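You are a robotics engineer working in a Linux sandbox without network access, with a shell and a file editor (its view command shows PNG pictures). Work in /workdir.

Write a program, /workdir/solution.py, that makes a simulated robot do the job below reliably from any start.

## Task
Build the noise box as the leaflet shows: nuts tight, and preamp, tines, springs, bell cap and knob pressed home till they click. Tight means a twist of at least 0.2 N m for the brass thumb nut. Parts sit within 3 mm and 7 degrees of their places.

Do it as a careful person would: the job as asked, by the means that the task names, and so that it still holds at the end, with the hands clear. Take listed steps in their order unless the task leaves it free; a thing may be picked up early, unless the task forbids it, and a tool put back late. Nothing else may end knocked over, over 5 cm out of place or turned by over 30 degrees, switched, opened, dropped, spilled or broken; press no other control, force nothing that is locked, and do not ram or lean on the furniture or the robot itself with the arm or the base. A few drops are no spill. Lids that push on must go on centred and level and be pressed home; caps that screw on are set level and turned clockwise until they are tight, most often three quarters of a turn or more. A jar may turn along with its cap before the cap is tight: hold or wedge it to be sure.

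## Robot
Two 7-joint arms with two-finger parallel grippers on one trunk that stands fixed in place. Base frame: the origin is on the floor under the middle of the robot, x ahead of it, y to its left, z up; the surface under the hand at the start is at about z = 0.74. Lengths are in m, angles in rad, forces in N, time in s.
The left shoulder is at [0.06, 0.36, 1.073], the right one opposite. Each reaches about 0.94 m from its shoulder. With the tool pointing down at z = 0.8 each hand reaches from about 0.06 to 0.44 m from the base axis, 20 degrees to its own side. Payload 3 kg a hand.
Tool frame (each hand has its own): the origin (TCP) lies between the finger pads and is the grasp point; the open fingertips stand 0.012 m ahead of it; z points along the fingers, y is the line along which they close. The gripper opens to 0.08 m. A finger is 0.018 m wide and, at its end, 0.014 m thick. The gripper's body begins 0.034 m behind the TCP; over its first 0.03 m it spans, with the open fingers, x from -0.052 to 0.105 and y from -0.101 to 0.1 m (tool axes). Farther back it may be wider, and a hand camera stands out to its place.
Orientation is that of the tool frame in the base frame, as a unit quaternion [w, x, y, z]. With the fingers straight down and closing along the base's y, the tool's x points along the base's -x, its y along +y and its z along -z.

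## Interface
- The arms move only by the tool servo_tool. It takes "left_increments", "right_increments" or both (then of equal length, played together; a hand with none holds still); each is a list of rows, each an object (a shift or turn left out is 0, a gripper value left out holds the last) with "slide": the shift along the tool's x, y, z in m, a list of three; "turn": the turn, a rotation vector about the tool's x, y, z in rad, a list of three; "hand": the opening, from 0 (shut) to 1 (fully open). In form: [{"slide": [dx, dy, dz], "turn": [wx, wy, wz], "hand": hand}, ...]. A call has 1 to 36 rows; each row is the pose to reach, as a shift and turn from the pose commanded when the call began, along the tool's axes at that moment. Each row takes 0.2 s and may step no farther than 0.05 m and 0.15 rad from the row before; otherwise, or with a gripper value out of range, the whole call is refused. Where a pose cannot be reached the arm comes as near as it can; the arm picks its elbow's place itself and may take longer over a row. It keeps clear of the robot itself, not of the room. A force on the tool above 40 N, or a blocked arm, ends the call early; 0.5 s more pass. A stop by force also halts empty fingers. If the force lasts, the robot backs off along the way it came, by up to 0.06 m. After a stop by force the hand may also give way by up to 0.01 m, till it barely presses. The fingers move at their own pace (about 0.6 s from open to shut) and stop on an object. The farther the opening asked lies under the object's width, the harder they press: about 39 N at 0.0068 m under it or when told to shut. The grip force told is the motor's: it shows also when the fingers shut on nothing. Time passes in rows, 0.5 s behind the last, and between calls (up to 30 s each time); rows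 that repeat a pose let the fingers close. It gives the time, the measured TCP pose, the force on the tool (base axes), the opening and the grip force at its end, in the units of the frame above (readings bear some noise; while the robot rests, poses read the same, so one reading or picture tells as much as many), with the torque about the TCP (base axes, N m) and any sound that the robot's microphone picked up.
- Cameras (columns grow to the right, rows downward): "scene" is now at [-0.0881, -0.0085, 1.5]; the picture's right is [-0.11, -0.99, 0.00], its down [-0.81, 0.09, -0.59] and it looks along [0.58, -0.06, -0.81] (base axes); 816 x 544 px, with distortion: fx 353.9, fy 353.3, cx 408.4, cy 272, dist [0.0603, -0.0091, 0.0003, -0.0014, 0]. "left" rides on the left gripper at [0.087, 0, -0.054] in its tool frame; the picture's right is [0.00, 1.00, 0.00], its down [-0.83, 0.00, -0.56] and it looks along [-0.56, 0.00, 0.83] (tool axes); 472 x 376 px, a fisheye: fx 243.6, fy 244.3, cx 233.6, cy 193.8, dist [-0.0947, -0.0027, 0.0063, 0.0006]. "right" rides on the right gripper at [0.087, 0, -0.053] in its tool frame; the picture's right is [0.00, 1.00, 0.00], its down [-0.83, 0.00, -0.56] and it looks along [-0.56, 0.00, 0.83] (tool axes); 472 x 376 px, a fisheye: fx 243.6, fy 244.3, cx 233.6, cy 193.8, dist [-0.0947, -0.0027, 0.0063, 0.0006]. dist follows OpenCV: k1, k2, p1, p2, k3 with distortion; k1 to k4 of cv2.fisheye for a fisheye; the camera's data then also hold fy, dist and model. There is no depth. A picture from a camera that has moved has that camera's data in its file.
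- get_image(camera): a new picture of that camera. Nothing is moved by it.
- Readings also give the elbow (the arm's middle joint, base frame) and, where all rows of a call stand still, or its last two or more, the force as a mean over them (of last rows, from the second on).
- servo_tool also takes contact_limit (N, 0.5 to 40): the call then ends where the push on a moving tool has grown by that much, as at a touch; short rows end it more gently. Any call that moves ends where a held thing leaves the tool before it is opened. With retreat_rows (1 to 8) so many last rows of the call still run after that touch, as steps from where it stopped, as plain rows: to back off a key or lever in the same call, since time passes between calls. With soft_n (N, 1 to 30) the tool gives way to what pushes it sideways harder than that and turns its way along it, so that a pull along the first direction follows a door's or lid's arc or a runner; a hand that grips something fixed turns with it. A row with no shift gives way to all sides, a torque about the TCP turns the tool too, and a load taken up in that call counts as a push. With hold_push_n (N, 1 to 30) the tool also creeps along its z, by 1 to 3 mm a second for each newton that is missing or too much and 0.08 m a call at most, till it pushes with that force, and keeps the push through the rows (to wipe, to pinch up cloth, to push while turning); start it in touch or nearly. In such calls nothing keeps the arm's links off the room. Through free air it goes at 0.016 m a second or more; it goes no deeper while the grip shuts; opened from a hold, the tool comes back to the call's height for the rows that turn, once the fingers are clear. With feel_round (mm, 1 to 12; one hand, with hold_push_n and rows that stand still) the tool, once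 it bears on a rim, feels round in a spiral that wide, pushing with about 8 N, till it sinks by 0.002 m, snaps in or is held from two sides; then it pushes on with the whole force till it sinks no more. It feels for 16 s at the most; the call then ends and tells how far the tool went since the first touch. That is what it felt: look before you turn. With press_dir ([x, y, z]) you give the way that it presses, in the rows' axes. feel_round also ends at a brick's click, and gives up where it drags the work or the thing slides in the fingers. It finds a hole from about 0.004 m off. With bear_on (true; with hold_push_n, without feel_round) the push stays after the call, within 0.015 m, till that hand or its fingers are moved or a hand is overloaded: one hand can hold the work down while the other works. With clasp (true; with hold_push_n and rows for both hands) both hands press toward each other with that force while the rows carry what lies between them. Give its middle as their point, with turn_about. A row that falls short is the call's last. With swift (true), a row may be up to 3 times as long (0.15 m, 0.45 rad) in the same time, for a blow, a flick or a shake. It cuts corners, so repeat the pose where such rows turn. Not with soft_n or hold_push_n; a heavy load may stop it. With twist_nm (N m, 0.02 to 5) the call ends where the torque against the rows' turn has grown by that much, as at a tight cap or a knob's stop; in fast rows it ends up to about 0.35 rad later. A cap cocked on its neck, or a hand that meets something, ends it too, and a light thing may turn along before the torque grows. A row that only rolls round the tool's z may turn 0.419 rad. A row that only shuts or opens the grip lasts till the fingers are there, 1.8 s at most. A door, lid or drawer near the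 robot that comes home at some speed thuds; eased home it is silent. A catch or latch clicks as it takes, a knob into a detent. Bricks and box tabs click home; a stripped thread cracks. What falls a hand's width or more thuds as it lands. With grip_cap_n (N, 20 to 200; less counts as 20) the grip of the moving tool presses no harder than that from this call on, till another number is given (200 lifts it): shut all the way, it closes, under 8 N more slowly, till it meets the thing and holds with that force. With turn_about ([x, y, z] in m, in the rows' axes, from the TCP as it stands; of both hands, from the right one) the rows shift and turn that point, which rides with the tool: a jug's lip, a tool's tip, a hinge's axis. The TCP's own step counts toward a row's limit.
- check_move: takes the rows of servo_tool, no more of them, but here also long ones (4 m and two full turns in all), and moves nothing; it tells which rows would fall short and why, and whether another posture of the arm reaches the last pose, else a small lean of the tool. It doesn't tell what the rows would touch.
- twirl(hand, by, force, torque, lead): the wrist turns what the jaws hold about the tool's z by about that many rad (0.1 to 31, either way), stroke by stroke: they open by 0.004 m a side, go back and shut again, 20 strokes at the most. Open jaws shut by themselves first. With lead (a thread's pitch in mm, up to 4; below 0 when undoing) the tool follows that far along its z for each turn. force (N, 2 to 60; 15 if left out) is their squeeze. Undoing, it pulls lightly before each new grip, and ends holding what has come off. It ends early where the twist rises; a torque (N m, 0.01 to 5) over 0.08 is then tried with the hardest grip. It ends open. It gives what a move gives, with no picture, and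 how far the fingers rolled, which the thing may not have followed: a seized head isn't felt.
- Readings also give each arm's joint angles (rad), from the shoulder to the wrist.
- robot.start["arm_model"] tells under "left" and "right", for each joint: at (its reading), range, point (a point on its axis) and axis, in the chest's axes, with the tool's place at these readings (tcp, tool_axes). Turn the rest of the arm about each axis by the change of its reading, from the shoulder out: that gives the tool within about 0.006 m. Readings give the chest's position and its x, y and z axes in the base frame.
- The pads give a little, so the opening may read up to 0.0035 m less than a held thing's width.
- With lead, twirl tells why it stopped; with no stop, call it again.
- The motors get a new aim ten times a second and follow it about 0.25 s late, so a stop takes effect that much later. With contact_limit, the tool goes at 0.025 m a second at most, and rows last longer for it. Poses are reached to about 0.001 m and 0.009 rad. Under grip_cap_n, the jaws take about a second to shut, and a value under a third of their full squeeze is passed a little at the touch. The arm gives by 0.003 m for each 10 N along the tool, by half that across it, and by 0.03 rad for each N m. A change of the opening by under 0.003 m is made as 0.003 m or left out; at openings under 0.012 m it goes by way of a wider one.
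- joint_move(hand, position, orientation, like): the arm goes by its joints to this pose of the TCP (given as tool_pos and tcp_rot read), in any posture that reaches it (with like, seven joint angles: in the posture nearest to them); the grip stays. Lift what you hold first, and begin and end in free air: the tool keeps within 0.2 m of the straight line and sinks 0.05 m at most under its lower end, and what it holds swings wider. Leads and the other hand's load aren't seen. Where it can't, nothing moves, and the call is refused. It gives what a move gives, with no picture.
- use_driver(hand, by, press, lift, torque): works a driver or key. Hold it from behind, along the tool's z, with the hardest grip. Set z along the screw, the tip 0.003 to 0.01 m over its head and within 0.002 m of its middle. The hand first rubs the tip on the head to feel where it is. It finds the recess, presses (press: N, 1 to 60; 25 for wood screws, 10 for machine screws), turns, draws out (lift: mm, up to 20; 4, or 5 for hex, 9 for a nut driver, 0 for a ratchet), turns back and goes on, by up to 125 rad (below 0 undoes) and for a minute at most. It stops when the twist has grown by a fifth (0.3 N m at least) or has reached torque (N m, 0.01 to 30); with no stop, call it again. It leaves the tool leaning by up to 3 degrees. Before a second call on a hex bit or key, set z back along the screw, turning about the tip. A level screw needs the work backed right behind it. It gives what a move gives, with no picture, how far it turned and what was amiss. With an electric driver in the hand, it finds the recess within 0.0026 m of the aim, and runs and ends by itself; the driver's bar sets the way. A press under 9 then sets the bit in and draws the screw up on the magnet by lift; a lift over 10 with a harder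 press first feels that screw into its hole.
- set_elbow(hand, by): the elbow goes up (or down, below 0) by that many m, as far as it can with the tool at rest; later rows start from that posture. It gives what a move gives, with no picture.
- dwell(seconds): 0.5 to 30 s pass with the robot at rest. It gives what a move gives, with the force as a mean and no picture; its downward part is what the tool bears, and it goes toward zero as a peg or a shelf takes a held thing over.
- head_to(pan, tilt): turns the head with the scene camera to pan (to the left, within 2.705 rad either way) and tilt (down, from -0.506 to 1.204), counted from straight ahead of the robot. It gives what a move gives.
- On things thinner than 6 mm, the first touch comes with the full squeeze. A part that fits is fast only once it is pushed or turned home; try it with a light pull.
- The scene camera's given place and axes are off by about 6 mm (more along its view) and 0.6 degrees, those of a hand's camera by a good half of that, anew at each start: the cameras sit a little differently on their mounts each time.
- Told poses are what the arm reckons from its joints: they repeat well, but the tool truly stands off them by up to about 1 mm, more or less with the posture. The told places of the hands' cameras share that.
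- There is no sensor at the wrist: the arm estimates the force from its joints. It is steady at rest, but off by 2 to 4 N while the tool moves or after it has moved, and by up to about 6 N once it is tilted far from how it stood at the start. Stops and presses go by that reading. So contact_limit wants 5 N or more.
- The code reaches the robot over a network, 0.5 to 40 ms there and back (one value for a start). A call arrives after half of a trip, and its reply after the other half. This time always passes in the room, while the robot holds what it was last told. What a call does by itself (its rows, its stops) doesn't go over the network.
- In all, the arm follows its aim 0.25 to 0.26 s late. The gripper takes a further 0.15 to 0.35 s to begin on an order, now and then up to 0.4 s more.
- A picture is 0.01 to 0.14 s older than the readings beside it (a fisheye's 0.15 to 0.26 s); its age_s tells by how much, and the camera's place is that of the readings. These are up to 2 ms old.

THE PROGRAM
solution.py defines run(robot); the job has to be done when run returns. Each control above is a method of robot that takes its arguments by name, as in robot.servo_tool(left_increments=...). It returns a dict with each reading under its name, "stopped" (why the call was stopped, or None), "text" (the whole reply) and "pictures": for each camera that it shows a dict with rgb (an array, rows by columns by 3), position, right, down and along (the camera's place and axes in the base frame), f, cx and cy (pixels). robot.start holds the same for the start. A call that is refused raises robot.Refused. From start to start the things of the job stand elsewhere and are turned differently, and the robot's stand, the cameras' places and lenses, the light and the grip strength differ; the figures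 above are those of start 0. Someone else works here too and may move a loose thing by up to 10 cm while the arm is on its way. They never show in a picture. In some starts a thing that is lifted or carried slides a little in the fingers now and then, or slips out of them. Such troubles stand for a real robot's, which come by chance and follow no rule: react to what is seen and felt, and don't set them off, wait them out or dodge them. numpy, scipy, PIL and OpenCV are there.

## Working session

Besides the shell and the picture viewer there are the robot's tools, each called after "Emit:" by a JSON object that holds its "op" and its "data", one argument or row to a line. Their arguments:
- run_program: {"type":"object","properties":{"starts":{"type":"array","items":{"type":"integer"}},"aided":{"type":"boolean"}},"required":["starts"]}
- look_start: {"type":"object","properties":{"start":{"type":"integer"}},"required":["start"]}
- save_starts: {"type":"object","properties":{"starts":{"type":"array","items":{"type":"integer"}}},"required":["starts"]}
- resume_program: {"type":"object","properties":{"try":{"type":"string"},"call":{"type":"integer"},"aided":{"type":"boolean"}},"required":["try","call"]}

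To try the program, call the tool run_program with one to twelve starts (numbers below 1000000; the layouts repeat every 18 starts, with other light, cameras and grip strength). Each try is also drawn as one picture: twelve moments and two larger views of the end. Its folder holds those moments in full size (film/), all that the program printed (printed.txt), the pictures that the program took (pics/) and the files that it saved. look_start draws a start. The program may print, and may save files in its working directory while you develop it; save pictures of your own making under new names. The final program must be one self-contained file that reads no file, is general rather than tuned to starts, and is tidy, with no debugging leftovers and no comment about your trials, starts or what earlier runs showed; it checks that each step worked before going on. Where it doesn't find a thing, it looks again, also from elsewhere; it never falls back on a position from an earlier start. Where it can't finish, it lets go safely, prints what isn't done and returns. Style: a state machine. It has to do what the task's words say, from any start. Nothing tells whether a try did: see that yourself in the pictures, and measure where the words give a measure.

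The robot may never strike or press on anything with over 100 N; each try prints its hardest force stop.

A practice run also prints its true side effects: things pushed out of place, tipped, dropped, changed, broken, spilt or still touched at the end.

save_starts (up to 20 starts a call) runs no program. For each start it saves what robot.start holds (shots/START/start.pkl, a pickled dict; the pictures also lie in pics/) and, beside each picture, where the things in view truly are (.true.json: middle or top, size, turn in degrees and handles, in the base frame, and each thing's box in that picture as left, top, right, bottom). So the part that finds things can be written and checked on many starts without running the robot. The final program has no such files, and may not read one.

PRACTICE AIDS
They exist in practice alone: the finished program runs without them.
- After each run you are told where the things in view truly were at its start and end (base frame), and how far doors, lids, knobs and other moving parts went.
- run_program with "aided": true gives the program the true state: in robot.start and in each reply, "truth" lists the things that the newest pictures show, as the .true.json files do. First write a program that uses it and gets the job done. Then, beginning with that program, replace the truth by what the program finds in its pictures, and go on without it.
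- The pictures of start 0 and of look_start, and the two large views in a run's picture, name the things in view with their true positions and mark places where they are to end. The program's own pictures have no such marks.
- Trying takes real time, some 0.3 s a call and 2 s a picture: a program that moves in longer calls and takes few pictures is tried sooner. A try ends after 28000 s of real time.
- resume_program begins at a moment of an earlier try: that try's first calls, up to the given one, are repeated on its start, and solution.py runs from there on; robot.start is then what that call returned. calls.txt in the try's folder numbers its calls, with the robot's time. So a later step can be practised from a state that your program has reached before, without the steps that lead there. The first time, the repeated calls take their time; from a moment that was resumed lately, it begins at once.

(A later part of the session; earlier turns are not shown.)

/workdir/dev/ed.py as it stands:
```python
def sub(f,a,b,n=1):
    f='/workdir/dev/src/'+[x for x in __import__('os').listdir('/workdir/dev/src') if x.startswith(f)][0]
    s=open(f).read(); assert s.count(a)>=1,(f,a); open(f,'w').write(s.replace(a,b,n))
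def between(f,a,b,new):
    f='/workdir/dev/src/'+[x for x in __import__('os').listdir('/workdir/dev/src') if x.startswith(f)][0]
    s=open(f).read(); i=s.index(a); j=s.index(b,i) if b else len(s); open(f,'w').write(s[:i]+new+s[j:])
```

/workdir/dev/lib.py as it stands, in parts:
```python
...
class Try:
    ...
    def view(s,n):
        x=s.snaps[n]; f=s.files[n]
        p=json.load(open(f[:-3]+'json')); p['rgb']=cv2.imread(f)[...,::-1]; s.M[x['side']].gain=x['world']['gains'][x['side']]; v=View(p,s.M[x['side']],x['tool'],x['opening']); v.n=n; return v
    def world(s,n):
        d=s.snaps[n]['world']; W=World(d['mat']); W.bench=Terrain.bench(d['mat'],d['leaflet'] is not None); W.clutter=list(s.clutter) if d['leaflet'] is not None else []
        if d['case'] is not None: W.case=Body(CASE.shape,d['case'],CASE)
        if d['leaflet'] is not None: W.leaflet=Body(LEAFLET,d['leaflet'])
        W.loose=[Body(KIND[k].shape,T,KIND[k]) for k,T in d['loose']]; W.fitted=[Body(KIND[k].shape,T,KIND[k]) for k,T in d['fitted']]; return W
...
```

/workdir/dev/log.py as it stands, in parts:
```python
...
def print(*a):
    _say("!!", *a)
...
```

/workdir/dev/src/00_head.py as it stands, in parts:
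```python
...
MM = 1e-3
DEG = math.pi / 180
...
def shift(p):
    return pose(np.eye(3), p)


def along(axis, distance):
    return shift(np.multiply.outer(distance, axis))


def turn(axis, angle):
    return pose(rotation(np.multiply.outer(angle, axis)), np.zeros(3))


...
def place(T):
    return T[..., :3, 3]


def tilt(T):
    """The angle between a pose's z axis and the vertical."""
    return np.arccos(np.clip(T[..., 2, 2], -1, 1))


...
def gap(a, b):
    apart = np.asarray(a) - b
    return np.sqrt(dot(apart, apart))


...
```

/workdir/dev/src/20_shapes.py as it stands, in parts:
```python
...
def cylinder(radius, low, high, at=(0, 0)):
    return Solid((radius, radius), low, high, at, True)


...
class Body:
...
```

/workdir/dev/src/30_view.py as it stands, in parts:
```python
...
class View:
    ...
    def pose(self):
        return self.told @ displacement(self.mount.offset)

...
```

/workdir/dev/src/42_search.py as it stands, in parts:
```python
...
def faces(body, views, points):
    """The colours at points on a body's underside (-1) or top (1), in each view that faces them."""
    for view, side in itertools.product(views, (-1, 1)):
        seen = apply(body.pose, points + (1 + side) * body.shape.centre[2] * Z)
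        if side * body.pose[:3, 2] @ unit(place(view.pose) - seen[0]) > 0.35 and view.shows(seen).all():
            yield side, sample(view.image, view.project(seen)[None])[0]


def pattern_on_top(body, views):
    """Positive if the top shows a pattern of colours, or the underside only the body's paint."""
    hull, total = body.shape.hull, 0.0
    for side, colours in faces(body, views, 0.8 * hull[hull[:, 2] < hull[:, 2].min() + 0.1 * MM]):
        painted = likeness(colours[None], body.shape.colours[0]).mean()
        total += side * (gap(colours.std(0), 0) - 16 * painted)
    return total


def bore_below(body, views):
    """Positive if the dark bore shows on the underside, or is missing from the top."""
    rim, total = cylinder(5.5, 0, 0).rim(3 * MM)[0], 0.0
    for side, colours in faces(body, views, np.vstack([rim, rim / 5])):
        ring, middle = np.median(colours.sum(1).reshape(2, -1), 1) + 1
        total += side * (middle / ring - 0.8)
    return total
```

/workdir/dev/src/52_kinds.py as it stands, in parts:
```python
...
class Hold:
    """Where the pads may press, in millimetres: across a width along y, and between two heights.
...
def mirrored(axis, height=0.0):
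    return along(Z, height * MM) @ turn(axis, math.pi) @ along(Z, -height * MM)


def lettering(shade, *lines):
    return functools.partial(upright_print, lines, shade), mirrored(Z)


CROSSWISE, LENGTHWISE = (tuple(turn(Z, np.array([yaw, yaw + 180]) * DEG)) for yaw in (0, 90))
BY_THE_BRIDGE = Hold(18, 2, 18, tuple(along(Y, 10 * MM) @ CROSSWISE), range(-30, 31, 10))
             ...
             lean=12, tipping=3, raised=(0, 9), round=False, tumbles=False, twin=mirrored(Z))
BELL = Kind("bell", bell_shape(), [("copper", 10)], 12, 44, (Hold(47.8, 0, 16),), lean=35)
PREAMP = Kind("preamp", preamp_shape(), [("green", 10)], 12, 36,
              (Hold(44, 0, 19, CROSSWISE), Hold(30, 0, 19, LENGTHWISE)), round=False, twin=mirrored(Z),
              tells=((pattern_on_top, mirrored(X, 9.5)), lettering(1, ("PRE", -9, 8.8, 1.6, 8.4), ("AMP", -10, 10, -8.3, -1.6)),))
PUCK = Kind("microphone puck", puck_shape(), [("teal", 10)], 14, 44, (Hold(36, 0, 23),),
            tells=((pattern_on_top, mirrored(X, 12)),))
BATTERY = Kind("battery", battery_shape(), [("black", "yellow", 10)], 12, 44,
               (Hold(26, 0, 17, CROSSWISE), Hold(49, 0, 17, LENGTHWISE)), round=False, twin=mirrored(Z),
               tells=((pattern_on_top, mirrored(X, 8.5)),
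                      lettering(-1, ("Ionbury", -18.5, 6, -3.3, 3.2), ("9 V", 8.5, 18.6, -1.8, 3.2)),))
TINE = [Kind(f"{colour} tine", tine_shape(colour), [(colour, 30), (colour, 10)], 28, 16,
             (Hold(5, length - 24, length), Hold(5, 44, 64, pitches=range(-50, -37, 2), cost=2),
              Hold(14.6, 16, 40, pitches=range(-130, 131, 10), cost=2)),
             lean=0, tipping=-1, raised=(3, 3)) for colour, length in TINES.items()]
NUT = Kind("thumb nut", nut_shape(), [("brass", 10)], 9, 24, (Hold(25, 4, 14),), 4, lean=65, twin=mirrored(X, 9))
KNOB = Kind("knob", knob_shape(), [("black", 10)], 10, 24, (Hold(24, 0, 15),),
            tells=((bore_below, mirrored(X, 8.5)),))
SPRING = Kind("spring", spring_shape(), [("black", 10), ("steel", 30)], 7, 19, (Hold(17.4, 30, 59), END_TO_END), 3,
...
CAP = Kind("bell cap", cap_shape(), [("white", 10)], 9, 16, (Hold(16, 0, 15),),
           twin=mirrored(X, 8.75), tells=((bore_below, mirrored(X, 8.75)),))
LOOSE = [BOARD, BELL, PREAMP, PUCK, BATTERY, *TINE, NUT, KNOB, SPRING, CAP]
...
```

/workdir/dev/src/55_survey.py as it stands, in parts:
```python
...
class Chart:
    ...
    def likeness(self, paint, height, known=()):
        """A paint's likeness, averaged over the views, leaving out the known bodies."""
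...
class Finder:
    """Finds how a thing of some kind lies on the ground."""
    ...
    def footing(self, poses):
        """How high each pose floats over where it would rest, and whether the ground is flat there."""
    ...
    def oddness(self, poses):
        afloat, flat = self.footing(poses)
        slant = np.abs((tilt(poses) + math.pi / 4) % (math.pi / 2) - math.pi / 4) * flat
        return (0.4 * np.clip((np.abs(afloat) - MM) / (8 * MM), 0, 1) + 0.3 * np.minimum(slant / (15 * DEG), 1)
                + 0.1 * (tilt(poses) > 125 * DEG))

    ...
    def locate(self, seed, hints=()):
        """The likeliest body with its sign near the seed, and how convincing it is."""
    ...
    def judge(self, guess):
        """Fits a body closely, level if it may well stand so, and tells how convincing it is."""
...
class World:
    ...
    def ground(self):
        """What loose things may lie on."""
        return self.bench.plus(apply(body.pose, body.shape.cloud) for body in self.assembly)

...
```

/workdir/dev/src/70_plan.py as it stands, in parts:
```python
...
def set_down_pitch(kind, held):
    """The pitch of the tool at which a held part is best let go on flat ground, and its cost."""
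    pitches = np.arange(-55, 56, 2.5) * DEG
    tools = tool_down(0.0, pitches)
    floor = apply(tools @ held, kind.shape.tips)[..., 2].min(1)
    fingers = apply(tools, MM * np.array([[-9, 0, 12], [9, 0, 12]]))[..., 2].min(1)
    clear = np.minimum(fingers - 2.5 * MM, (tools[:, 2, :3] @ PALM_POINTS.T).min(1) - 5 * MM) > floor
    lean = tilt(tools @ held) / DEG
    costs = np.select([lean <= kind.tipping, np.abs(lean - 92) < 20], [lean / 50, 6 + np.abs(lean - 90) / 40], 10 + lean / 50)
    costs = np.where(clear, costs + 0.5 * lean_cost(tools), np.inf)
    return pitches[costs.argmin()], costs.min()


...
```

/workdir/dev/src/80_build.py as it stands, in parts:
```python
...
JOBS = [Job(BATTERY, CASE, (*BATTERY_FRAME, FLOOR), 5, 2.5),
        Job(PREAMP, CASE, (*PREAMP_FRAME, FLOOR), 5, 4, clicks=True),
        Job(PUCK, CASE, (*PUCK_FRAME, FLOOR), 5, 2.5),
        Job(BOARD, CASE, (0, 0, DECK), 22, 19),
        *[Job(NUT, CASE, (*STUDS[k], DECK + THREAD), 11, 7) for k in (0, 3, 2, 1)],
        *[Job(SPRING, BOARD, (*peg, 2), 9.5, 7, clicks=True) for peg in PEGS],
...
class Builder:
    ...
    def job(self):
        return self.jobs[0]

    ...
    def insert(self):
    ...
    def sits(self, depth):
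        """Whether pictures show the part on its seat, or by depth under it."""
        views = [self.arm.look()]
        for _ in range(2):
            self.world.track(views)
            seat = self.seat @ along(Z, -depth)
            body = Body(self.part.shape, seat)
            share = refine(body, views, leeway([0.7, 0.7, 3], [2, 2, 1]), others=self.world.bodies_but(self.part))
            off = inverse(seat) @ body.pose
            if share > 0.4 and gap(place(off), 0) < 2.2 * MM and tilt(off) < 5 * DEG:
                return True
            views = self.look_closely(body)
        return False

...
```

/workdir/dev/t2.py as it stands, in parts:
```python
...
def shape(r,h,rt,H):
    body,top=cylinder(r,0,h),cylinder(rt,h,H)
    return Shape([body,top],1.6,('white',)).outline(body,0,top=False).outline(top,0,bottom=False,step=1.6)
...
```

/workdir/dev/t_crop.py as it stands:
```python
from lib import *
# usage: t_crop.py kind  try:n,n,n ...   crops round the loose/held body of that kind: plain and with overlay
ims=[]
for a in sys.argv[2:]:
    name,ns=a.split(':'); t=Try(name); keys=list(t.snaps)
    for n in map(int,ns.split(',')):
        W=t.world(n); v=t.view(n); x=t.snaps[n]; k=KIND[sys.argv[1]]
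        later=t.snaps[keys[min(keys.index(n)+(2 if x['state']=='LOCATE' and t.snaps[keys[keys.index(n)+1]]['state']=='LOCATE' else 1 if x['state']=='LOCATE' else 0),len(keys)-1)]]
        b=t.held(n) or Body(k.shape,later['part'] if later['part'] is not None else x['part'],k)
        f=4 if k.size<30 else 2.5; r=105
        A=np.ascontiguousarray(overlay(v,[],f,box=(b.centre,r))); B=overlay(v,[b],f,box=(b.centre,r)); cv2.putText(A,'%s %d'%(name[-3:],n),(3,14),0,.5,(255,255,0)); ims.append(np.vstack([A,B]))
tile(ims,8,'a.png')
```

View /workdir/tmp/b.png

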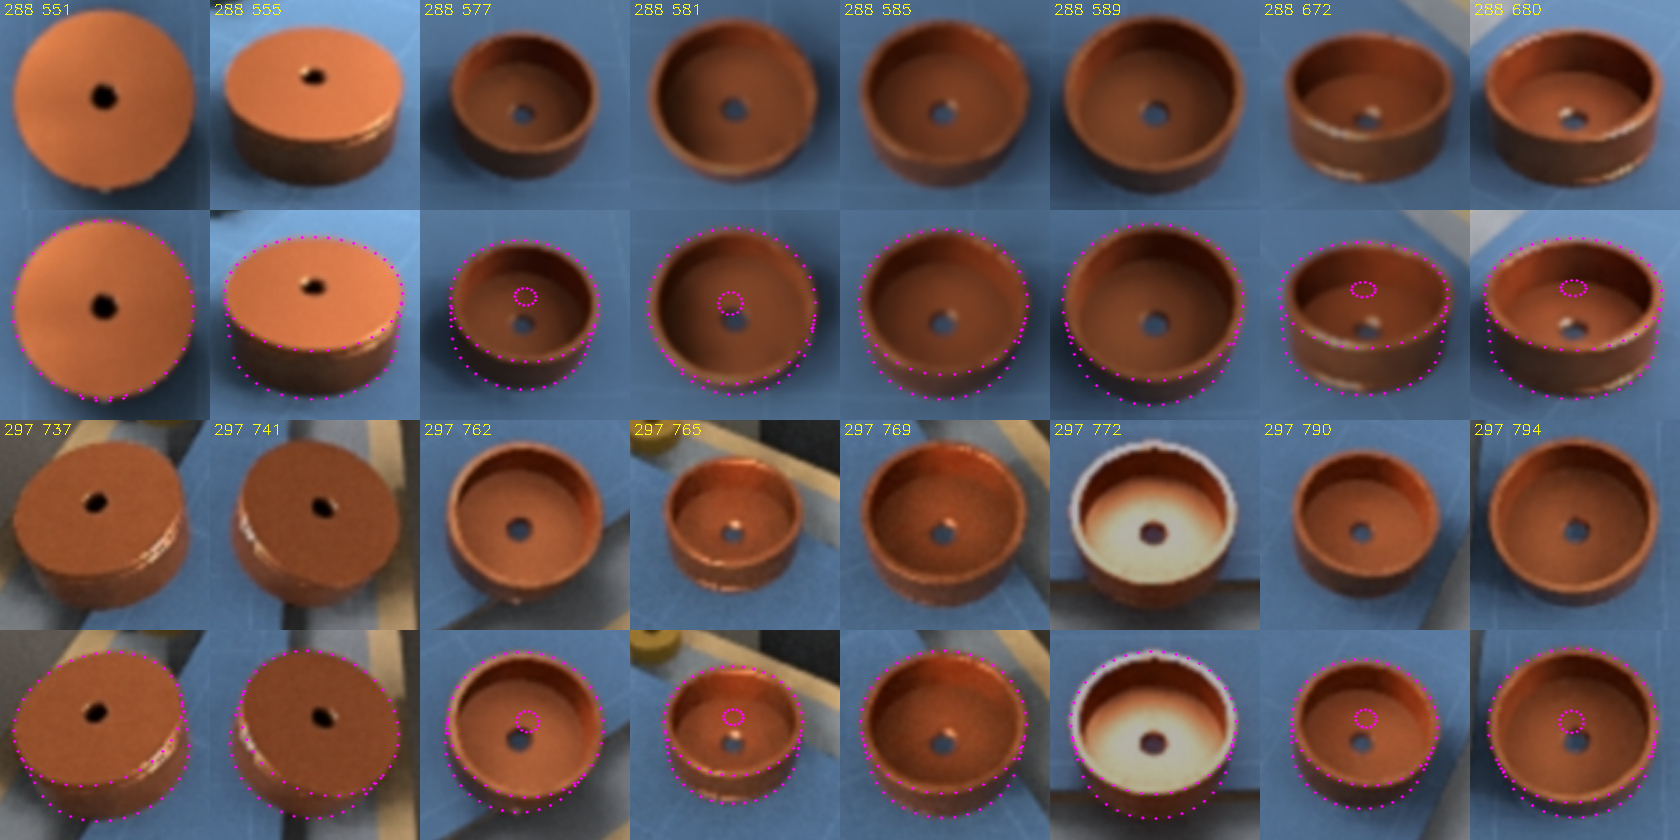

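View /workdir/tmp/a.png

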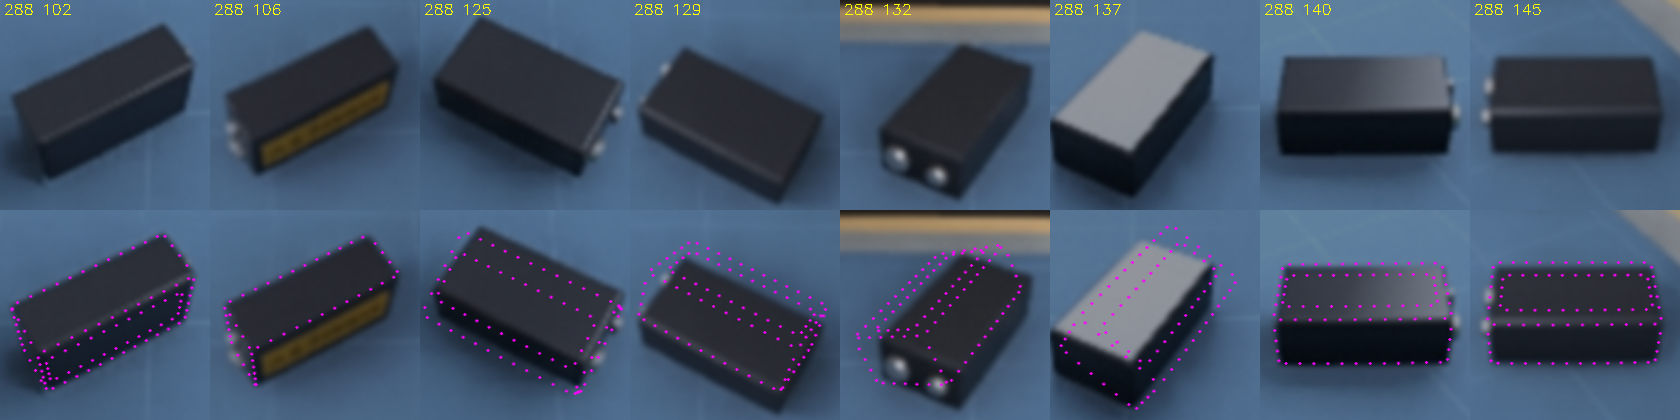

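```bash
cd /workdir && export OMP_NUM_THREADS=1 OPENBLAS_NUM_THREADS=1 && python - <<'E'
import sys; sys.path.insert(0,'dev')
from ed import *
between('42','def pattern_on_top',None,'''def pattern_on_top(body, views):
    """Positive if the top shows a pattern of colours, or the underside only the body's paint."""
    hull, total = body.shape.hull, 0.0
    points = 0.8 * hull[hull[:, 2] < hull[:, 2].min() + 0.1 * MM]
    glare = np.linalg.qr(points * [1, 1, 0] + Z)[0]
    for side, colours in faces(body, views, points):
        pattern = gap((colours - glare @ glare.T @ colours).std(0), 0) / 13 - 1
        painted = likeness(colours[None], body.shape.colours[0]).mean()
        total += side * (min(pattern, 1) if pattern > 0 else pattern * painted)
    return total


def dark_bore(end, darkness, body, views):
    """Positive if a dark bore shows on the given end, -1 or 1, or is missing from the other."""
    rim, total = cylinder(5.5, 0, 0).rim(3 * MM)[0], 0.0
    for side, colours in faces(body, views, np.vstack([rim, rim / 5])):
        ring, middle = np.median(colours.sum(1).reshape(2, -1), 1) + 1
        total += side * end * (darkness - middle / ring)
    return total
''')
sub('52','tells=((bore_below, mirrored(X, 8.5)),))','tells=(bore(-1, 0.8, 17),))')
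sub('52','tells=((bore_below, mirrored(X, 8.75)),))','tells=(bore(-1, 0.8, 17.5),))')
sub('52','(Hold(47.8, 0, 16),), lean=35)','(Hold(47.8, 0, 16),), lean=35,\n            tells=(bore(1, 0.55, 18),))')
sub('52','''CROSSWISE, LENGTHWISE =''','''def bore(end, darkness, height):
    return functools.partial(dark_bore, end, darkness), mirrored(X, height / 2)


CROSSWISE, LENGTHWISE =''')
sub('70','6 + np.abs(lean - 90) / 40','6 + np.abs(lean - 90) / 10')
E
cd dev; cat > t5.py <<'E'
from lib import *
import re
# per-view tells on level parts, signed by the truth
T=[]
for d in sorted(glob.glob('/workdir/runs/02[4-9]*')):
    try: T.append(Try(os.path.basename(d)))
    except Exception: pass
for k in (BATTERY,PREAMP,PUCK,BELL):
  out={'up':[],'down':[],'seat':[],'letter':[]}
  for t in T:
    keys=list(t.snaps)
    for i,n in enumerate(keys[:-2]):
        x=[t.snaps[m] for m in keys[i:i+3]]
        if JOBS[x[0]['job']].kind is not k or not all(y['n'] in t.files for y in x): continue
        if [y['state'] for y in x]==['LOCATE','LOCATE','PICK']:
            b=Body(k.shape,x[2]['part'],k); tr=[q for q in x[1]['truth'] if k.name.split()[-1] in q['name'] and 'cap' not in q['name']]
            if not tr or 45<tr[0]['tilt']<135: continue
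            if tilt(b.pose)>90*DEG: b.pose=b.pose@k.tells[0][1]
            for y in x[:2]: out['up' if tr[0]['tilt']<45 else 'down'].append((k.tells[0][0](b,[t.view(y['n'])]),t.dir[-3:],y['n']))
        if x[0]['state']=='VERIFY':
            b=Body(k.shape,x[0]['part'],k); out['seat'].append((k.tells[0][0](b,[t.view(n)]),t.dir[-3:],n))
            if len(k.tells)>1: out['letter'].append((k.tells[1][0](b,[t.view(n)]),t.dir[-3:],n))
  print(k.name)
  for key,o in out.items():
    o=sorted(o,reverse=key=='down'); print('  ',key,len(o),' '.join('%.2f(%s:%d)'%a for a in o[:7]),'median %.2f'%np.median([a[0] for a in o]) if o else '')
E
python t5.py
```

```text
battery
   up 70 1.00(270:75) 1.00(270:78) 1.00(271:76) 1.00(271:80) 1.00(271:100) 1.00(271:104) 1.00(272:86) median 1.00
   down 8 0.07(288:145) -0.01(294:155) -0.07(288:140) -0.27(294:151) -0.45(290:114) -0.50(297:144) -0.63(290:111) median -0.36
   seat 27 -0.84(294:183) -0.83(294:179) -0.76(290:141) -0.67(290:145) -0.59(294:187) -0.57(288:175) 1.00(270:98) median 1.00
   letter 27 -2.68(294:179) -1.41(294:187) -0.74(288:175) -0.46(290:145) -0.35(290:141) -0.11(294:183) 6.66(295:163) median 13.59
preamp
   up 64 -0.03(304:120) 0.00(293:113) 0.03(288:182) 0.98(291:121) 1.00(270:102) 1.00(270:105) 1.00(271:129) median 1.00
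   down 6 -0.69(301:270) -0.70(297:314) -0.76(297:317) -0.79(294:261) -0.79(294:257) -0.84(301:264) median -0.78
   seat 0  
   letter 0  
microphone puck
   up 66 0.00(276:152) 0.00(278:149) 0.00(283:137) 0.00(288:265) 0.00(293:168) 0.74(278:146) 0.97(291:170) median 1.00
   down 2 -0.69(294:411) -0.78(294:415) median -0.74
   seat 24 1.00(270:151) 1.00(271:180) 1.00(272:170) 1.00(276:172) 1.00(278:180) 1.00(279:174) 1.00(280:157) median 1.00
   letter 0  
bell
   up 54 -0.28(304:900) 0.09(295:952) 0.24(280:808) 0.26(302:854) 0.34(299:868) 0.36(302:880) 0.37(283:809) median 0.46
   down 54 -0.44(288:741) -0.44(297:916) -0.45(301:721) -0.45(294:929) -0.46(294:1060) -0.46(297:857) -0.47(301:717) median -0.52
   seat 19 0.09(302:903) 0.18(278:845) 0.21(293:888) 0.24(291:940) 0.24(290:1132) 0.27(279:884) 0.28(271:840) median 0.29
   letter 0  
```

```bash
cd /workdir && export OMP_NUM_THREADS=1 OPENBLAS_NUM_THREADS=1 && python - <<'E'
import sys; sys.path.insert(0,'dev')
from ed import *
sub('42','def pattern_on_top(body, views):','def pattern_on_top(contrast, body, views):')
sub('42','.std(0), 0) / 13 - 1','.std(0), 0) / contrast - 1')
sub('52','bore(1, 0.55, 18)','bore(1, 0.7, 18)')
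sub('52','''def bore(end''','''def patterned(contrast, height):
    return functools.partial(pattern_on_top, contrast), mirrored(X, height / 2)


def bore(end''')
sub('52','''tells=((pattern_on_top, mirrored(X, 9.5)), lettering(1, ("PRE", -9, 8.8, 1.6, 8.4), ("AMP", -10, 10, -8.3, -1.6)),))''','''tells=(patterned(12, 19), lettering(1, ("PRE", -9, 8.8, 1.6, 8.4), ("AMP", -10, 10, -8.3, -1.6))))''')
sub('52',''',
            tells=((pattern_on_top, mirrored(X, 12)),))''',''', tells=(patterned(14, 24),))''')
sub('52','''tells=((pattern_on_top, mirrored(X, 8.5)),
                      lettering(-1, ("Ionbury", -18.5, 6, -3.3, 3.2), ("9 V", 8.5, 18.6, -1.8, 3.2)),))''','''tells=(patterned(24, 17),
                      lettering(-1, ("Ionbury", -18.5, 6, -3.3, 3.2), ("9 V", 8.5, 18.6, -1.8, 3.2))))''')
sub('80','''            if share > 0.4 and gap(place(off), 0) < 2.2 * MM and tilt(off) < 5 * DEG:
''','''            right_way = all(tell(body, views) >= 0 for tell, _ in self.job.kind.tells)
            if share > 0.4 and gap(place(off), 0) < 2.2 * MM and tilt(off) < 5 * DEG and right_way:
''')
E
cd dev; python t5.py | head -5; cd ..; for s in 294 297; do echo "-- $s"; grep -E '==|locate|grasp|!!|FLIP' runs/026_start$s/log.txt | grep -v -E 'm0\.' | sed -n '1,/== 17/p' | cut -c1-110 ; done
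```

```text
battery
   up 70 0.69(272:86) 0.99(292:82) 1.00(270:75) 1.00(270:78) 1.00(271:76) 1.00(271:80) 1.00(271:100) median 1.00
   down 8 -0.02(294:155) -0.14(288:140) -0.33(288:145) -0.44(294:151) -0.67(297:144) -0.67(290:114) -0.76(290:111) median -0.56
   seat 27 -0.91(294:183) -0.91(294:179) -0.87(290:141) -0.82(290:145) -0.76(288:175) -0.75(294:187) 0.76(272:114) median 1.00
   letter 27 -2.68(294:179) -1.41(294:187) -0.74(288:175) -0.46(290:145) -0.35(290:141) -0.11(294:183) 6.66(295:163) median 13.59
-- 294
  86     99 == 0 battery
  93    138     locate battery(-103,-171,5)t40 m1.91 err(-0.4,-0.6,-0.2) t40/40 v [89, 93]
  93    138     FLIPPED belief
  93    138     grasp left c9.5 w49 lean 20/120 at(0,7,-4) RELAY
 118    184     locate battery(-222,-55,13)t90 m2.09 err(-2.5,0.6,0.0) t90/90 v [114, 118]
 118    184     FLIPPED belief
 118    184     grasp right c3.8 w49 lean 20/70 at(0,6,11) RELAY
 140    215     locate battery(-75,-111,8)t178 m1.75 err(-1.7,0.5,0.2) t178/180 v [136, 140]
 147    229     locate battery(-75,-111,8)t179 m1.68 err(-1.3,0.3,-0.0) t179/180 v [136, 140, 143, 147]
 155    242     locate battery(-75,-111,8)t1 m1.75 err(-1.5,0.3,0.4) t1/180 v [136, 140, 143, 147, 151, 155]
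 155    242     grasp left c1.9 w26 lean 10/10 at(4,0,23) 
 187    284 == 1 preamp
 194    295     locate preamp(-314,-127,9)t0 m2.08 err(0.1,0.2,0.2) t0/0 v [191, 194]
 194    295     FLIPPED belief
 194    295     grasp left c10.3 w44 lean 20/160 at(-0,0,-0) RELAY
 203    311 !! preamp, set_down: it found no way there; nothing moved
 205    314 !! preamp, set_down: it found no way there; nothing moved
 221    345     locate preamp(-346,-82,14)t90 m1.95 err(-0.3,1.3,-0.6) t90/90 v [218, 221]
 221    345     FLIPPED belief
 221    345     grasp right c3.8 w44 lean 10/80 at(4,0,11) RELAY
 244    381     locate preamp(-105,-113,9)t180 m1.66 err(-0.9,0.7,0.1) t180/180 v [240, 244]
 253    398     locate preamp(-105,-113,8)t180 m1.72 err(-0.8,0.6,-0.6) t180/180 v [240, 244, 247, 253]
 261    411     locate preamp(-105,-113,8)t180 m1.83 err(-0.8,0.6,-0.7) t180/180 v [240, 244, 247, 253, 257, 2
 261    411     grasp left c9.9 w44 lean 20/160 at(-0,0,-0) RELAY
 281    444     locate preamp(-305,-82,14)t90 m1.94 err(0.0,1.2,-0.5) t90/90 v [278, 281]
 289    457     locate preamp(-304,-83,14)t90 m1.76 err(-1.3,0.5,-0.4) t90/90 v [278, 281, 286, 289]
 297    472     locate preamp(-304,-83,15)t90 m1.83 err(-1.2,0.4,-0.2) t90/90 v [278, 281, 286, 289, 292, 297]
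 297    472     grasp left c3.7 w44 lean 20/70 at(3,0,11) RELAY
 317    502     locate preamp(-340,-105,9)t0 m2.07 err(0.4,0.6,0.2) t0/0 v [314, 317]
 325    516     locate preamp(-340,-106,9)t0 m1.84 err(-0.9,0.8,0.0) t0/0 v [314, 317, 322, 325]
 333    530     locate preamp(-340,-106,9)t0 m1.90 err(-0.8,0.8,0.3) t0/0 v [314, 317, 322, 325, 328, 333]
 333    530     grasp left c1.1 w44 lean 10/10 at(0,0,23) 
 353    556 == 2 microphone puck
 362    567     locate microphone puck(-217,-136,12)t0 m1.79 err(-0.1,0.8,-0.1) t0/0 v [357, 362]
 362    567     FLIPPED belief
 362    567     grasp right c9.4 w36 lean 20/160 at(0,0,6) RELAY
 383    597     locate microphone puck(-250,-115,19)t91 m1.81 err(-1.4,0.9,0.9) t91/90 v [380, 383]
 383    597     FLIPPED belief
 383    597     grasp right c3.4 w36 lean 19/70 at(-0,-0,13) RELAY
 402    625     locate microphone puck(-250,-114,11)t180 m1.78 err(-1.4,0.9,-0.6) t180/180 v [399, 402]
 408    635     locate microphone puck(-250,-115,11)t180 m1.64 err(-1.7,1.0,-0.8) t180/180 v [399, 402, 405, 4
 415    648     locate microphone puck(-250,-114,11)t180 m1.60 err(-1.1,1.0,-1.1) t180/180 v [399, 402, 405, 4
 415    648     grasp right c9.6 w36 lean 20/160 at(-0,0,4) RELAY
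 438    685     locate microphone puck(-276,-116,18)t92 m1.84 err(-1.8,0.1,0.1) t92/90 v [435, 438]
 448    701     locate microphone puck(-276,-116,18)t92 m1.57 err(-1.6,0.1,-0.2) t92/90 v [435, 438, 443, 448]
 454    712     locate microphone puck(-276,-116,18)t92 m1.66 err(-1.6,0.2,-0.1) t92/90 v [435, 438, 443, 448,
 454    712     grasp right c3.5 w36 lean 12/80 at(0,0,12) RELAY
 474    741     locate microphone puck(-251,-117,12)t0 m2.02 err(-1.3,0.7,-0.1) t0/0 v [471, 474]
 480    752     locate microphone puck(-251,-117,12)t0 m1.77 err(-1.2,0.5,-0.1) t0/0 v [471, 474, 477, 480]
 487    765     locate microphone puck(-251,-117,12)t0 m1.73 err(-0.9,0.4,0.1) t0/0 v [471, 474, 477, 480, 483
 487    765     grasp right c0.6 w36 lean 0/0 at(-0,-0,21) 
 511    796 == 3 soundboard
 518    808     locate soundboard(-319,116,28)t5 m2.14 err(0.9,1.4,0.1) t5/5 v [515, 518]
 518    808     grasp left c0.5 w18 lean 5/0 at(0,10,16) 
 541    840 == 4 thumb nut
 548    852     locate thumb nut(-118,227,-2)t0 m2.25 err(-0.5,1.0,0.3) t0/0 v [544, 548]
 548    852     FLIPPED belief
 548    852     grasp left c10.7 w25 lean 20/160 at(-3,2,0) RELAY
 573    889     locate thumb nut(-223,-112,12)t91 m1.66 err(-0.5,0.8,-0.5) t91/90 v [568, 573]
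 573    889     FLIPPED belief
 573    889     grasp right c3.6 w25 lean 39/50 at(0,-6,14) RELAY
 597    922     locate thumb nut(-190,-112,7)t178 m1.61 err(-1.1,0.0,0.5) t178/180 v [593, 597]
 606    937     locate thumb nut(-190,-112,6)t180 m1.57 err(-1.0,-0.0,-0.5) t180/180 v [593, 597, 600, 606]
 612    948     locate thumb nut(-191,-112,7)t180 m1.62 err(-1.4,0.2,0.0) t180/180 v [593, 597, 600, 606, 609,
 612    948     grasp right c11.0 w25 lean 50/130 at(2,-3,-4) RELAY
 634    982     locate thumb nut(-217,-111,12)t90 m1.82 err(-2.1,0.8,-0.2) t90/90 v [631, 634]
 643    998     locate thumb nut(-217,-110,13)t91 m1.63 err(-1.5,0.8,0.8) t91/90 v [631, 634, 639, 643]
 652   1016     locate thumb nut(-217,-110,12)t90 m1.61 err(-1.3,0.7,-0.1) t90/90 v [631, 634, 639, 643, 646, 
 652   1016     grasp left c3.6 w25 lean 20/70 at(9,-1,12) RELAY
 674   1047     locate thumb nut(-280,-108,7)t0 m1.88 err(-0.4,1.2,-0.4) t0/0 v [669, 674]
 680   1055     locate thumb nut(-279,-109,7)t0 m1.93 err(-1.1,1.0,0.3) t0/0 v [669, 674, 677, 680]
 686   1068     locate thumb nut(-279,-109,7)t0 m1.87 err(-1.3,1.0,0.2) t0/0 v [669, 674, 677, 680, 683, 686]
 686   1068     grasp right c0.3 w25 lean 0/0 at(-0,0,16) 
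 738   1172 == 17 bell
-- 297
  83     98 == 0 battery
  90    139     locate battery(-312,-67,8)t0 m2.07 err(-0.7,-0.8,0.3) t0/0 v [87, 90]
  90    139     FLIPPED belief
  90    139     grasp left c10.6 w26 lean 20/160 at(-3,0,-2) RELAY
 111    179     locate battery(-278,-77,24)t90 m2.00 err(-0.5,-0.2,-1.2) t90/90 v [108, 111]
 111    179     FLIPPED belief
 111    179     grasp left c3.5 w26 lean 10/80 at(0,0,9) RELAY
 134    215     locate battery(20,-113,8)t179 m1.70 err(0.4,1.2,-0.1) t179/180 v [130, 134]
 141    228     locate battery(20,-113,8)t1 m1.73 err(0.4,1.0,-0.1) t1/180 v [130, 134, 137, 141]
 147    238     locate battery(20,-113,8)t179 m1.85 err(0.5,1.0,-0.0) t179/180 v [130, 134, 137, 141, 144, 147
 147    238     grasp left c10.0 w49 lean 30/150 at(-0,-0,-2) RELAY
 171    278     locate battery(-249,-80,13)t90 m1.94 err(0.5,1.0,-0.5) t90/90 v [166, 171]
 177    290     locate battery(-249,-79,13)t90 m1.90 err(0.7,0.9,-0.4) t90/90 v [166, 171, 174, 177]
 187    308     locate battery(-249,-80,13)t90 m1.92 err(0.6,0.9,-0.3) t90/90 v [166, 171, 174, 177, 183, 187]
 187    308     grasp left c3.7 w49 lean 10/80 at(0,-9,9) RELAY
 192    319 !! battery, pick: it has moved
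 193    321 == 0 battery
 201    331     locate battery(76,-177,7)t116 m1.10 err(-68.0,-242.3,-6.2) t116/90 v [196]
 201    331     locate battery(-11,-171,16)t71 m1.24 err(-61.7,-155.0,2.5) t71/90 v [196]
 201    331     locate battery(-166,-108,13)t91 m1.83 err(0.9,-0.2,-0.4) t91/90 v [201, 196]
 201    331 !! battery, locate: it is not where it was
 202    339 == 0 battery
 209    348     locate battery(-166,-108,13)t90 m1.98 err(0.9,-0.1,-0.4) t90/90 v [205, 209]
 209    348     grasp left c3.5 w49 lean 20/70 at(-0,6,11) RELAY
 231    381     locate battery(18,-110,8)t0 m2.15 err(0.1,-0.2,0.3) t0/0 v [227, 231]
 231    381     grasp right c1.4 w49 lean 0/0 at(-0,-0,21) 
 251    409 == 1 preamp
 259    422     locate preamp(-355,-173,7)t14 m2.11 err(-0.6,-0.0,0.5) t14/15 v [256, 259]
 259    422     FLIPPED belief
 259    422     grasp left c9.7 w30 lean 19/150 at(0,0,-0) RELAY
 280    461     locate preamp(-282,-84,22)t91 m2.08 err(-1.2,-0.0,-0.3) t91/90 v [277, 280]
 280    461     FLIPPED belief
 280    461     grasp left c3.4 w30 lean 19/70 at(-0,-0,9) RELAY
 304    497     locate preamp(18,-115,9)t180 m2.13 err(-0.7,0.2,-0.4) t180/180 v [300, 304]
 311    510     locate preamp(18,-115,8)t180 m2.06 err(-0.7,0.2,-0.8) t180/180 v [300, 304, 307, 311]
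 317    519     locate preamp(18,-115,8)t180 m2.11 err(-0.6,0.1,-0.8) t180/180 v [300, 304, 307, 311, 314, 317
 317    519     grasp right c9.9 w30 lean 20/160 at(0,0,-0) RELAY
 342    557     locate preamp(346,-106,22)t90 m2.14 err(-0.8,0.8,-0.2) t90/90 v [337, 342]
 352    573     locate preamp(347,-106,22)t90 m2.10 err(-0.3,-0.2,-0.3) t90/90 v [337, 342, 348, 352]
 361    587     locate preamp(347,-106,22)t90 m2.11 err(-0.3,-0.2,-0.5) t90/90 v [337, 342, 348, 352, 356, 361
 361    587     grasp right c3.7 w30 lean 10/80 at(-0,0,10) RELAY
 386    628     locate preamp(313,-105,9)t0 m2.36 err(-0.3,-0.2,0.3) t0/0 v [383, 386]
 397    643     locate preamp(313,-105,9)t0 m2.29 err(-0.4,-0.2,0.1) t0/0 v [383, 386, 391, 397]
 408    661     locate preamp(313,-105,9)t0 m2.32 err(-0.4,-0.1,0.0) t0/0 v [383, 386, 391, 397, 403, 408]
 408    661     grasp right c1.0 w44 lean 0/0 at(-0,0,21) 
 430    695 == 2 microphone puck
 437    706     locate microphone puck(-376,-83,12)t0 m2.03 err(-0.3,0.1,-0.3) t0/0 v [434, 437]
 437    706     FLIPPED belief
 437    706     grasp left c9.6 w36 lean 20/160 at(0,0,6) RELAY
 459    738     locate microphone puck(-344,-106,18)t88 m1.83 err(-0.3,0.5,-0.1) t88/90 v [456, 459]
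 459    738     FLIPPED belief
 459    738     grasp left c3.5 w36 lean 22/70 at(-0,0,11) RELAY
 481    770     locate microphone puck(18,-111,12)t0 m2.02 err(0.1,0.6,-0.4) t0/0 v [477, 481]
 488    784     locate microphone puck(18,-111,12)t0 m1.92 err(-0.0,0.5,-0.3) t0/0 v [477, 481, 484, 488]
 494    792     locate microphone puck(18,-112,12)t0 m1.93 err(-0.2,0.5,-0.3) t0/0 v [477, 481, 484, 488, 491,
 494    792     grasp left c0.3 w36 lean 0/0 at(0,0,21) 
 514    816 == 3 soundboard
 520    824     locate soundboard(-340,97,30)t4 m2.04 err(-0.8,-0.6,0.9) t4/4 v [517, 520]
 520    824     grasp left c0.7 w18 lean 9/10 at(0,10,16) 
 543    860 == 4 thumb nut
 551    872     locate thumb nut(-217,-147,7)t0 m2.19 err(-0.2,0.3,-0.3) t0/0 v [547, 551]
 551    872     FLIPPED belief
 551    872     grasp right c9.9 w25 lean 20/160 at(3,0,-2) RELAY
 571    903     locate thumb nut(-218,-111,12)t90 m1.74 err(0.2,-0.5,-1.2) t90/90 v [567, 571]
 571    903     FLIPPED belief
 571    903     grasp left c3.9 w25 lean 40/50 at(-2,9,12) RELAY
 593    935     locate thumb nut(44,-112,5)t0 m1.89 err(-0.4,0.4,-1.9) t0/180 v [589, 593]
 600    946     locate thumb nut(44,-111,7)t179 m1.88 err(-0.2,0.5,-0.4) t179/180 v [589, 593, 596, 600]
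 607    959     locate thumb nut(44,-112,7)t179 m1.84 err(-0.2,0.4,-0.1) t179/180 v [589, 593, 596, 600, 603, 
 607    959     grasp left c10.7 w25 lean 29/150 at(0,0,-4) RELAY
 630    999     locate thumb nut(-220,-79,12)t90 m1.69 err(-0.4,-0.6,-1.4) t90/90 v [626, 630]
 636   1010     locate thumb nut(-220,-78,12)t90 m1.75 err(-0.3,-0.7,-1.0) t90/90 v [626, 630, 633, 636]
 644   1023     locate thumb nut(-220,-79,12)t90 m1.77 err(-0.4,-0.8,-0.9) t90/90 v [626, 630, 633, 636, 641, 
 644   1023     grasp left c3.6 w25 lean 20/70 at(-1,9,12) RELAY
 666   1055     locate thumb nut(-220,-107,6)t0 m2.15 err(0.1,0.0,-0.6) t0/0 v [662, 666]
 672   1065     locate thumb nut(-220,-107,7)t0 m2.06 err(0.0,-0.1,-0.4) t0/0 v [662, 666, 669, 672]
 682   1082     locate thumb nut(-220,-107,7)t0 m2.09 err(0.0,-0.1,-0.4) t0/0 v [662, 666, 669, 672, 678, 682]
 682   1082     grasp right c0.2 w25 lean 0/0 at(-0,0,16) 
 733   1183 == 17 bell
```

```bash
cd /workdir/dev && export OMP_NUM_THREADS=1 OPENBLAS_NUM_THREADS=1 && python t_crop.py "thumb nut" 026_start297:589,593,596,600,662,666 026_start294:593,597 && cat > t_nut.py <<'E'
from lib import *
# upright against upside-down fits for nuts, by pairs of views
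k=NUT
for d in sorted(glob.glob('/workdir/runs/02[56]*')):
    t=Try(os.path.basename(d)); keys=list(t.snaps); out=[]
    for i,n in enumerate(keys[:-2]):
        x=[t.snaps[m] for m in keys[i:i+3]]
        if JOBS[x[0]['job']].kind is not k or not all(y['n'] in t.files for y in x) or x[0]['state']!='LOCATE' or x[1]['state']!='LOCATE': continue
        P=t.snaps[next(m for m in keys[i:] if t.snaps[m]['state']!='LOCATE')]['part']; c=Body(k.shape,P).centre
        tr=[q for q in x[1]['truth'] if 'nut' in q['name'] and gap(q['centre'],c)<0.01]
        if not tr or 3<tr[0]['tilt']<170 or (tr[0]['tilt']<3 and x[2]['state']!='PICK'): continue
        W=t.world(x[1]['n']); V=[t.view(y['n']) for y in x[:2]]; F=Finder(k,W.ground(),V,[b for b in W.bodies if gap(b.centre,c)>.012]); r=[]
        for flip in (0,math.pi):
            G=shift(c)@turn(X,flip)@shift(-k.shape.centre); G=along(Z,-F.footing(G)[0])@G; b,m=F.judge(G); r.append((m,F.footing(b.pose)[0]*1e3))
        out.append('%s%d: up %.2f/%.1f down %.2f/%.1f'%('DOWN '*(tr[0]['tilt']>90),n,*r[0],*r[1]))
    print(d[-3:],' | '.join(out),flush=True)
E
python t_nut.py
```

```text
289 230: up 2.35/-0.1 down 1.14/-0.4 | 423: up 2.18/-0.1 down 1.63/4.4
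290 326: up 2.38/0.0 down 1.23/-1.4 | 387: up 2.22/-0.2 down 1.21/-1.4 | 519: up 1.94/-0.2 down 1.28/2.3 | 598: up 2.04/-0.0 down 1.49/4.4
291 257: up 2.00/-0.7 down 1.53/3.0
292 243: up 2.01/0.1 down 1.45/4.6 | 305: up 2.23/-0.3 down 1.67/3.5 | 335: up 2.13/-0.2 down 1.56/3.6 | 451: up 1.80/-0.4 down 1.30/3.3 | 464: up 1.93/-0.1 down 1.25/1.3 | 527: up 1.84/-0.5 down 1.34/3.2
293 222: up 2.14/0.0 down 1.45/2.5 | 295: up 2.21/-0.2 down 1.54/2.0 | 443: up 2.07/-0.2 down 1.62/3.4
295 302: up 2.07/-0.4 down 1.54/3.5 | 362: up 1.85/0.0 down 1.26/4.5 | 569: up 2.08/-0.3 down 1.40/1.9
299 241: up 2.40/-0.2 down 1.38/-1.1 | 300: up 1.97/-0.1 down 1.41/4.2 | 480: up 2.10/0.2 down 1.10/-0.0
300 294: up 1.94/0.0 down 1.35/4.4 | 361: up 2.14/-0.2 down 1.61/4.1 | 504: up 2.08/-0.1 down 1.51/4.2 | 562: up 2.23/-0.3 down 1.66/3.0
302 235: up 2.18/-0.1 down 1.46/1.6 | 296: up 2.25/-0.2 down 1.70/3.4 | 393: up 2.22/-0.2 down 1.31/-0.9 | 454: up 2.07/0.1 down 1.49/4.5 | 480: up 2.05/-0.7 down 1.71/2.2
303 249: up 2.24/0.1 down 1.32/-0.3 | 314: up 2.41/0.2 down 1.49/1.2 | 401: up 2.12/-0.0 down 1.26/-0.9
304 255: up 2.10/-0.0 down 0.94/-1.5 | 319: up 2.33/-0.1 down 1.46/-1.1 | 422: up 2.26/-0.2 down 1.42/-0.6 | 479: up 2.13/0.1 down 1.13/-1.5
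305 255: up 2.28/-0.2 down 1.29/-1.7 | 494: up 2.22/-0.2 down 1.41/-1.7
288 382: up 2.04/-0.4 down 1.54/3.2 | 404: up 1.93/-0.7 down 1.48/2.7 | 481: up 1.82/-0.2 down 0.74/-1.2
294 544: up 2.26/0.2 down 0.97/-0.4 | DOWN 593: up 1.54/-1.4 down 1.57/-0.3 | DOWN 597: up 1.27/-0.9 down 1.65/-0.9 | DOWN 600: up 0.91/0.5 down 1.51/-1.0 | DOWN 606: up 0.95/-0.3 down 1.52/0.4 | DOWN 609: up 1.11/-0.4 down 1.77/0.2 | 683: up 1.76/0.1 down 0.71/-0.6
297 547: up 2.18/-0.2 down 1.57/3.8 | DOWN 589: up 1.88/-1.8 down 1.87/-0.4 | DOWN 593: up 2.01/-1.6 down 1.92/-0.1 | DOWN 596: up 1.51/-0.7 down 1.84/-0.6 | DOWN 600: up 1.49/-1.3 down 1.84/-0.4 | DOWN 603: up 1.41/-0.9 down 1.79/0.2 | 678: up 2.15/-0.1 down 0.89/-0.7
301 487: up 2.08/-0.3 down 1.55/3.7 | 547: up 1.95/-0.1 down 0.80/-0.6
```

View /workdir/tmp/a.png

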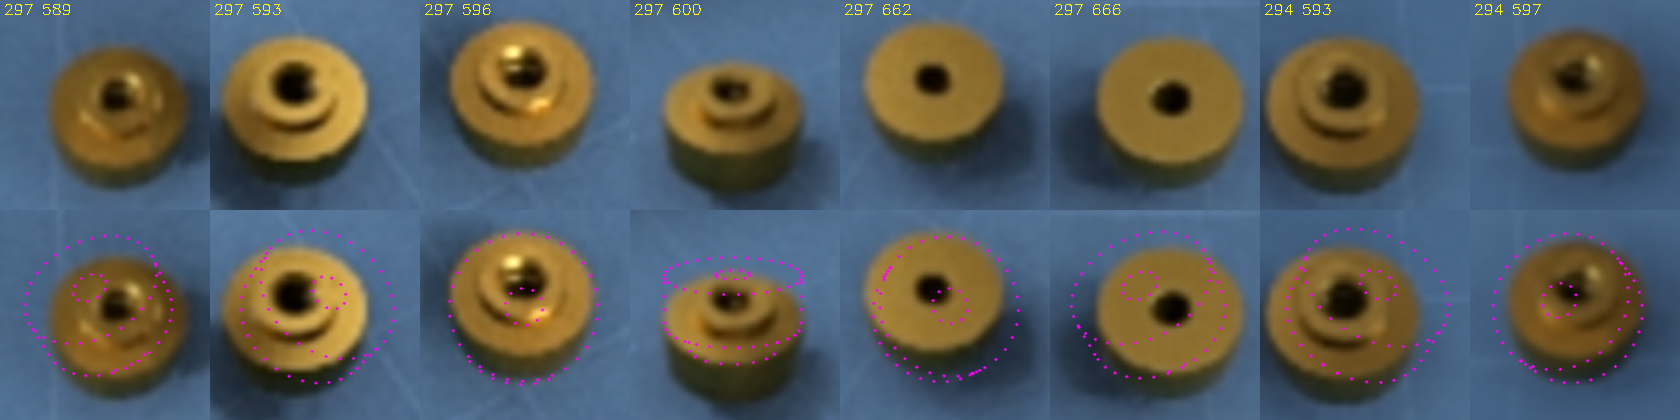

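```bash
cd /workdir && export OMP_NUM_THREADS=1 OPENBLAS_NUM_THREADS=1 && python - <<'E'
import sys; sys.path.insert(0,'dev')
from ed import *
sub('55','''                + 0.1 * (tilt(poses) > 125 * DEG))''','''                + 0.1 * np.clip(-afloat / MM - 1, 0, 1) + 0.02 * (tilt(poses) > 125 * DEG))''')
E
cd dev; cat > t_all.py <<'E'
from lib import *
# re-runs the first LOCATE of every pick on recorded tries, against the truth:  t_all.py kinds(comma|all) try...
for name in sys.argv[2:]:
    t=Try(name); keys=list(t.snaps); out=[]; ms=[]
    for i,n in enumerate(keys[:-2]):
        x=[t.snaps[m] for m in keys[i:i+3]]; k=JOBS[x[0]['job']].kind
        if sys.argv[1]!='all' and k.name.split()[-1] not in sys.argv[1].split(','): continue
        if not all(y['n'] in t.files for y in x) or x[0]['state']!='LOCATE' or x[1]['state']!='LOCATE' or t.snaps[keys[i-1]]['state']=='LOCATE': continue
        P=x[1]['part']; c=Body(k.shape,P).centre; key=k.name if k in TINE else k.name.split()[-1]
        W=t.world(x[1]['n']); V=[t.view(y['n']) for y in x[:2]]
        b,m=Finder(k,W.ground(),V,[b for b in W.bodies if gap(b.centre,c)>.002]).locate(place(P@along(Z,k.height*MM)),[P])
        tr=[q for q in x[1]['truth'] if key in q['name'] and (k is CAP or 'cap' not in q['name']) and gap(q['centre'],c)<0.03]
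        if not tr: out.append('%s %d ? t%.0f m%.2f'%(key,n,tilt(b.pose)/DEG,m)); continue
        q=min(tr,key=lambda q:gap(q['centre'],b.centre)); ms.append(m)
        if abs(q['tilt']-tilt(b.pose)/DEG)>8 or m<1.4 or gap(q['centre'],b.centre)>.0035: out.append('%s %d BAD t%.0f/%d m%.2f %.1fmm'%(key,n,tilt(b.pose)/DEG,q['tilt'],m,gap(q['centre'],b.centre)*1e3))
    print(name,len(ms),' | '.join(out),flush=True)
E
python t_all.py all 026_start288 026_start294 025_start289 025_start290 025_start291 025_start292 025_start293 025_start295 > /tmp/o1.txt & python t_all.py all 026_start297 026_start301 025_start299 025_start300 025_start302 025_start303 025_start304 025_start305; wait; cat /tmp/o1.txt
```

```text
026_start297 24 battery 196 ? t0 m0.21 | bell 762 ? t92 m0.55 | bell 790 ? t180 m1.91
026_start301 21 battery 108 ? t0 m1.93 | nut 510 BAD t89/90 m1.62 5.0mm | bell 627 ? t90 m0.60 | bell 654 ? t180 m2.01 | knob 989 ? t0 m1.80 | knob 1014 ? t92 m1.75 | knob 1033 ? t0 m1.89
025_start299 20 blue tine 812 ? t0 m2.10 | purple tine 838 ? t0 m2.15 | knob 892 ? t0 m1.90 | cap 925 ? t0 m2.27
025_start300 21 battery 111 ? t46 m0.65 | blue tine 856 ? t0 m2.05 | purple tine 882 ? t0 m2.05 | knob 937 ? t0 m1.89 | cap 967 ? t0 m1.82
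025_start302 21 blue tine 798 ? t0 m1.88 | purple tine 824 ? t0 m1.98 | knob 910 ? t0 m2.05 | cap 941 ? t0 m2.02
025_start303 20 blue tine 760 ? t0 m1.96 | purple tine 801 ? t0 m1.95 | knob 861 ? t24 m1.83 | cap 898 ? t0 m1.88 | cap 925 ? t0 m1.92
025_start304 21 puck 180 ? t0 m0.32 | blue tine 839 ? t0 m1.99 | purple tine 865 ? t0 m2.03 | knob 924 ? t0 m1.81 | cap 960 ? t0 m2.21
025_start305 22 blue tine 857 ? t0 m2.02 | purple tine 884 ? t0 m2.17 | knob 938 ? t0 m1.93 | knob 963 ? t0 m1.86 | cap 989 ? t0 m2.07
026_start288 22 bell 577 ? t180 m0.44 | bell 608 ? t180 m1.71
026_start294 24 bell 766 ? t88 m0.50 | bell 795 ? t180 m1.97
025_start289 19 blue tine 795 ? t0 m2.14 | purple tine 821 ? t0 m2.08 | knob 882 ? t89 m1.79 | knob 901 ? t0 m2.15 | cap 934 ? t0 m2.09
025_start290 26 battery 150 BAD t178/180 m1.12 1.9mm | spring 661 BAD t91/92 m1.26 5.6mm | blue tine 1028 ? t0 m2.15 | purple tine 1054 ? t0 m2.14 | knob 1136 ? t0 m1.98 | cap 1175 ? t179 m1.88 | cap 1195 ? t92 m2.20 | cap 1215 ? t178 m2.15 | cap 1249 ? t90 m2.03
025_start291 22 blue tine 837 ? t0 m1.86 | knob 944 ? t0 m1.84 | cap 978 ? t0 m1.99
025_start292 20 nut 520 ? t0 m0.08 | spring 641 BAD t94/94 m1.30 0.8mm | blue tine 835 ? t0 m1.91 | purple tine 861 ? t0 m1.99 | knob 914 ? t0 m1.71 | cap 941 ? t0 m1.91
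025_start293 20 nut 386 BAD t160/18 m1.70 3.7mm | spring 589 ? t92 m1.65 | blue tine 793 ? t0 m2.09 | purple tine 819 ? t0 m2.12 | knob 893 ? t0 m2.19 | knob 904 ? t0 m0.37 | cap 951 ? t0 m1.96
025_start295 21 battery 124 ? t99 m0.77 | blue tine 888 ? t0 m1.93 | purple tine 922 ? t0 m2.09 | knob 975 ? t0 m2.12 | knob 1000 ? t0 m2.19 | cap 1026 ? t0 m2.01
```

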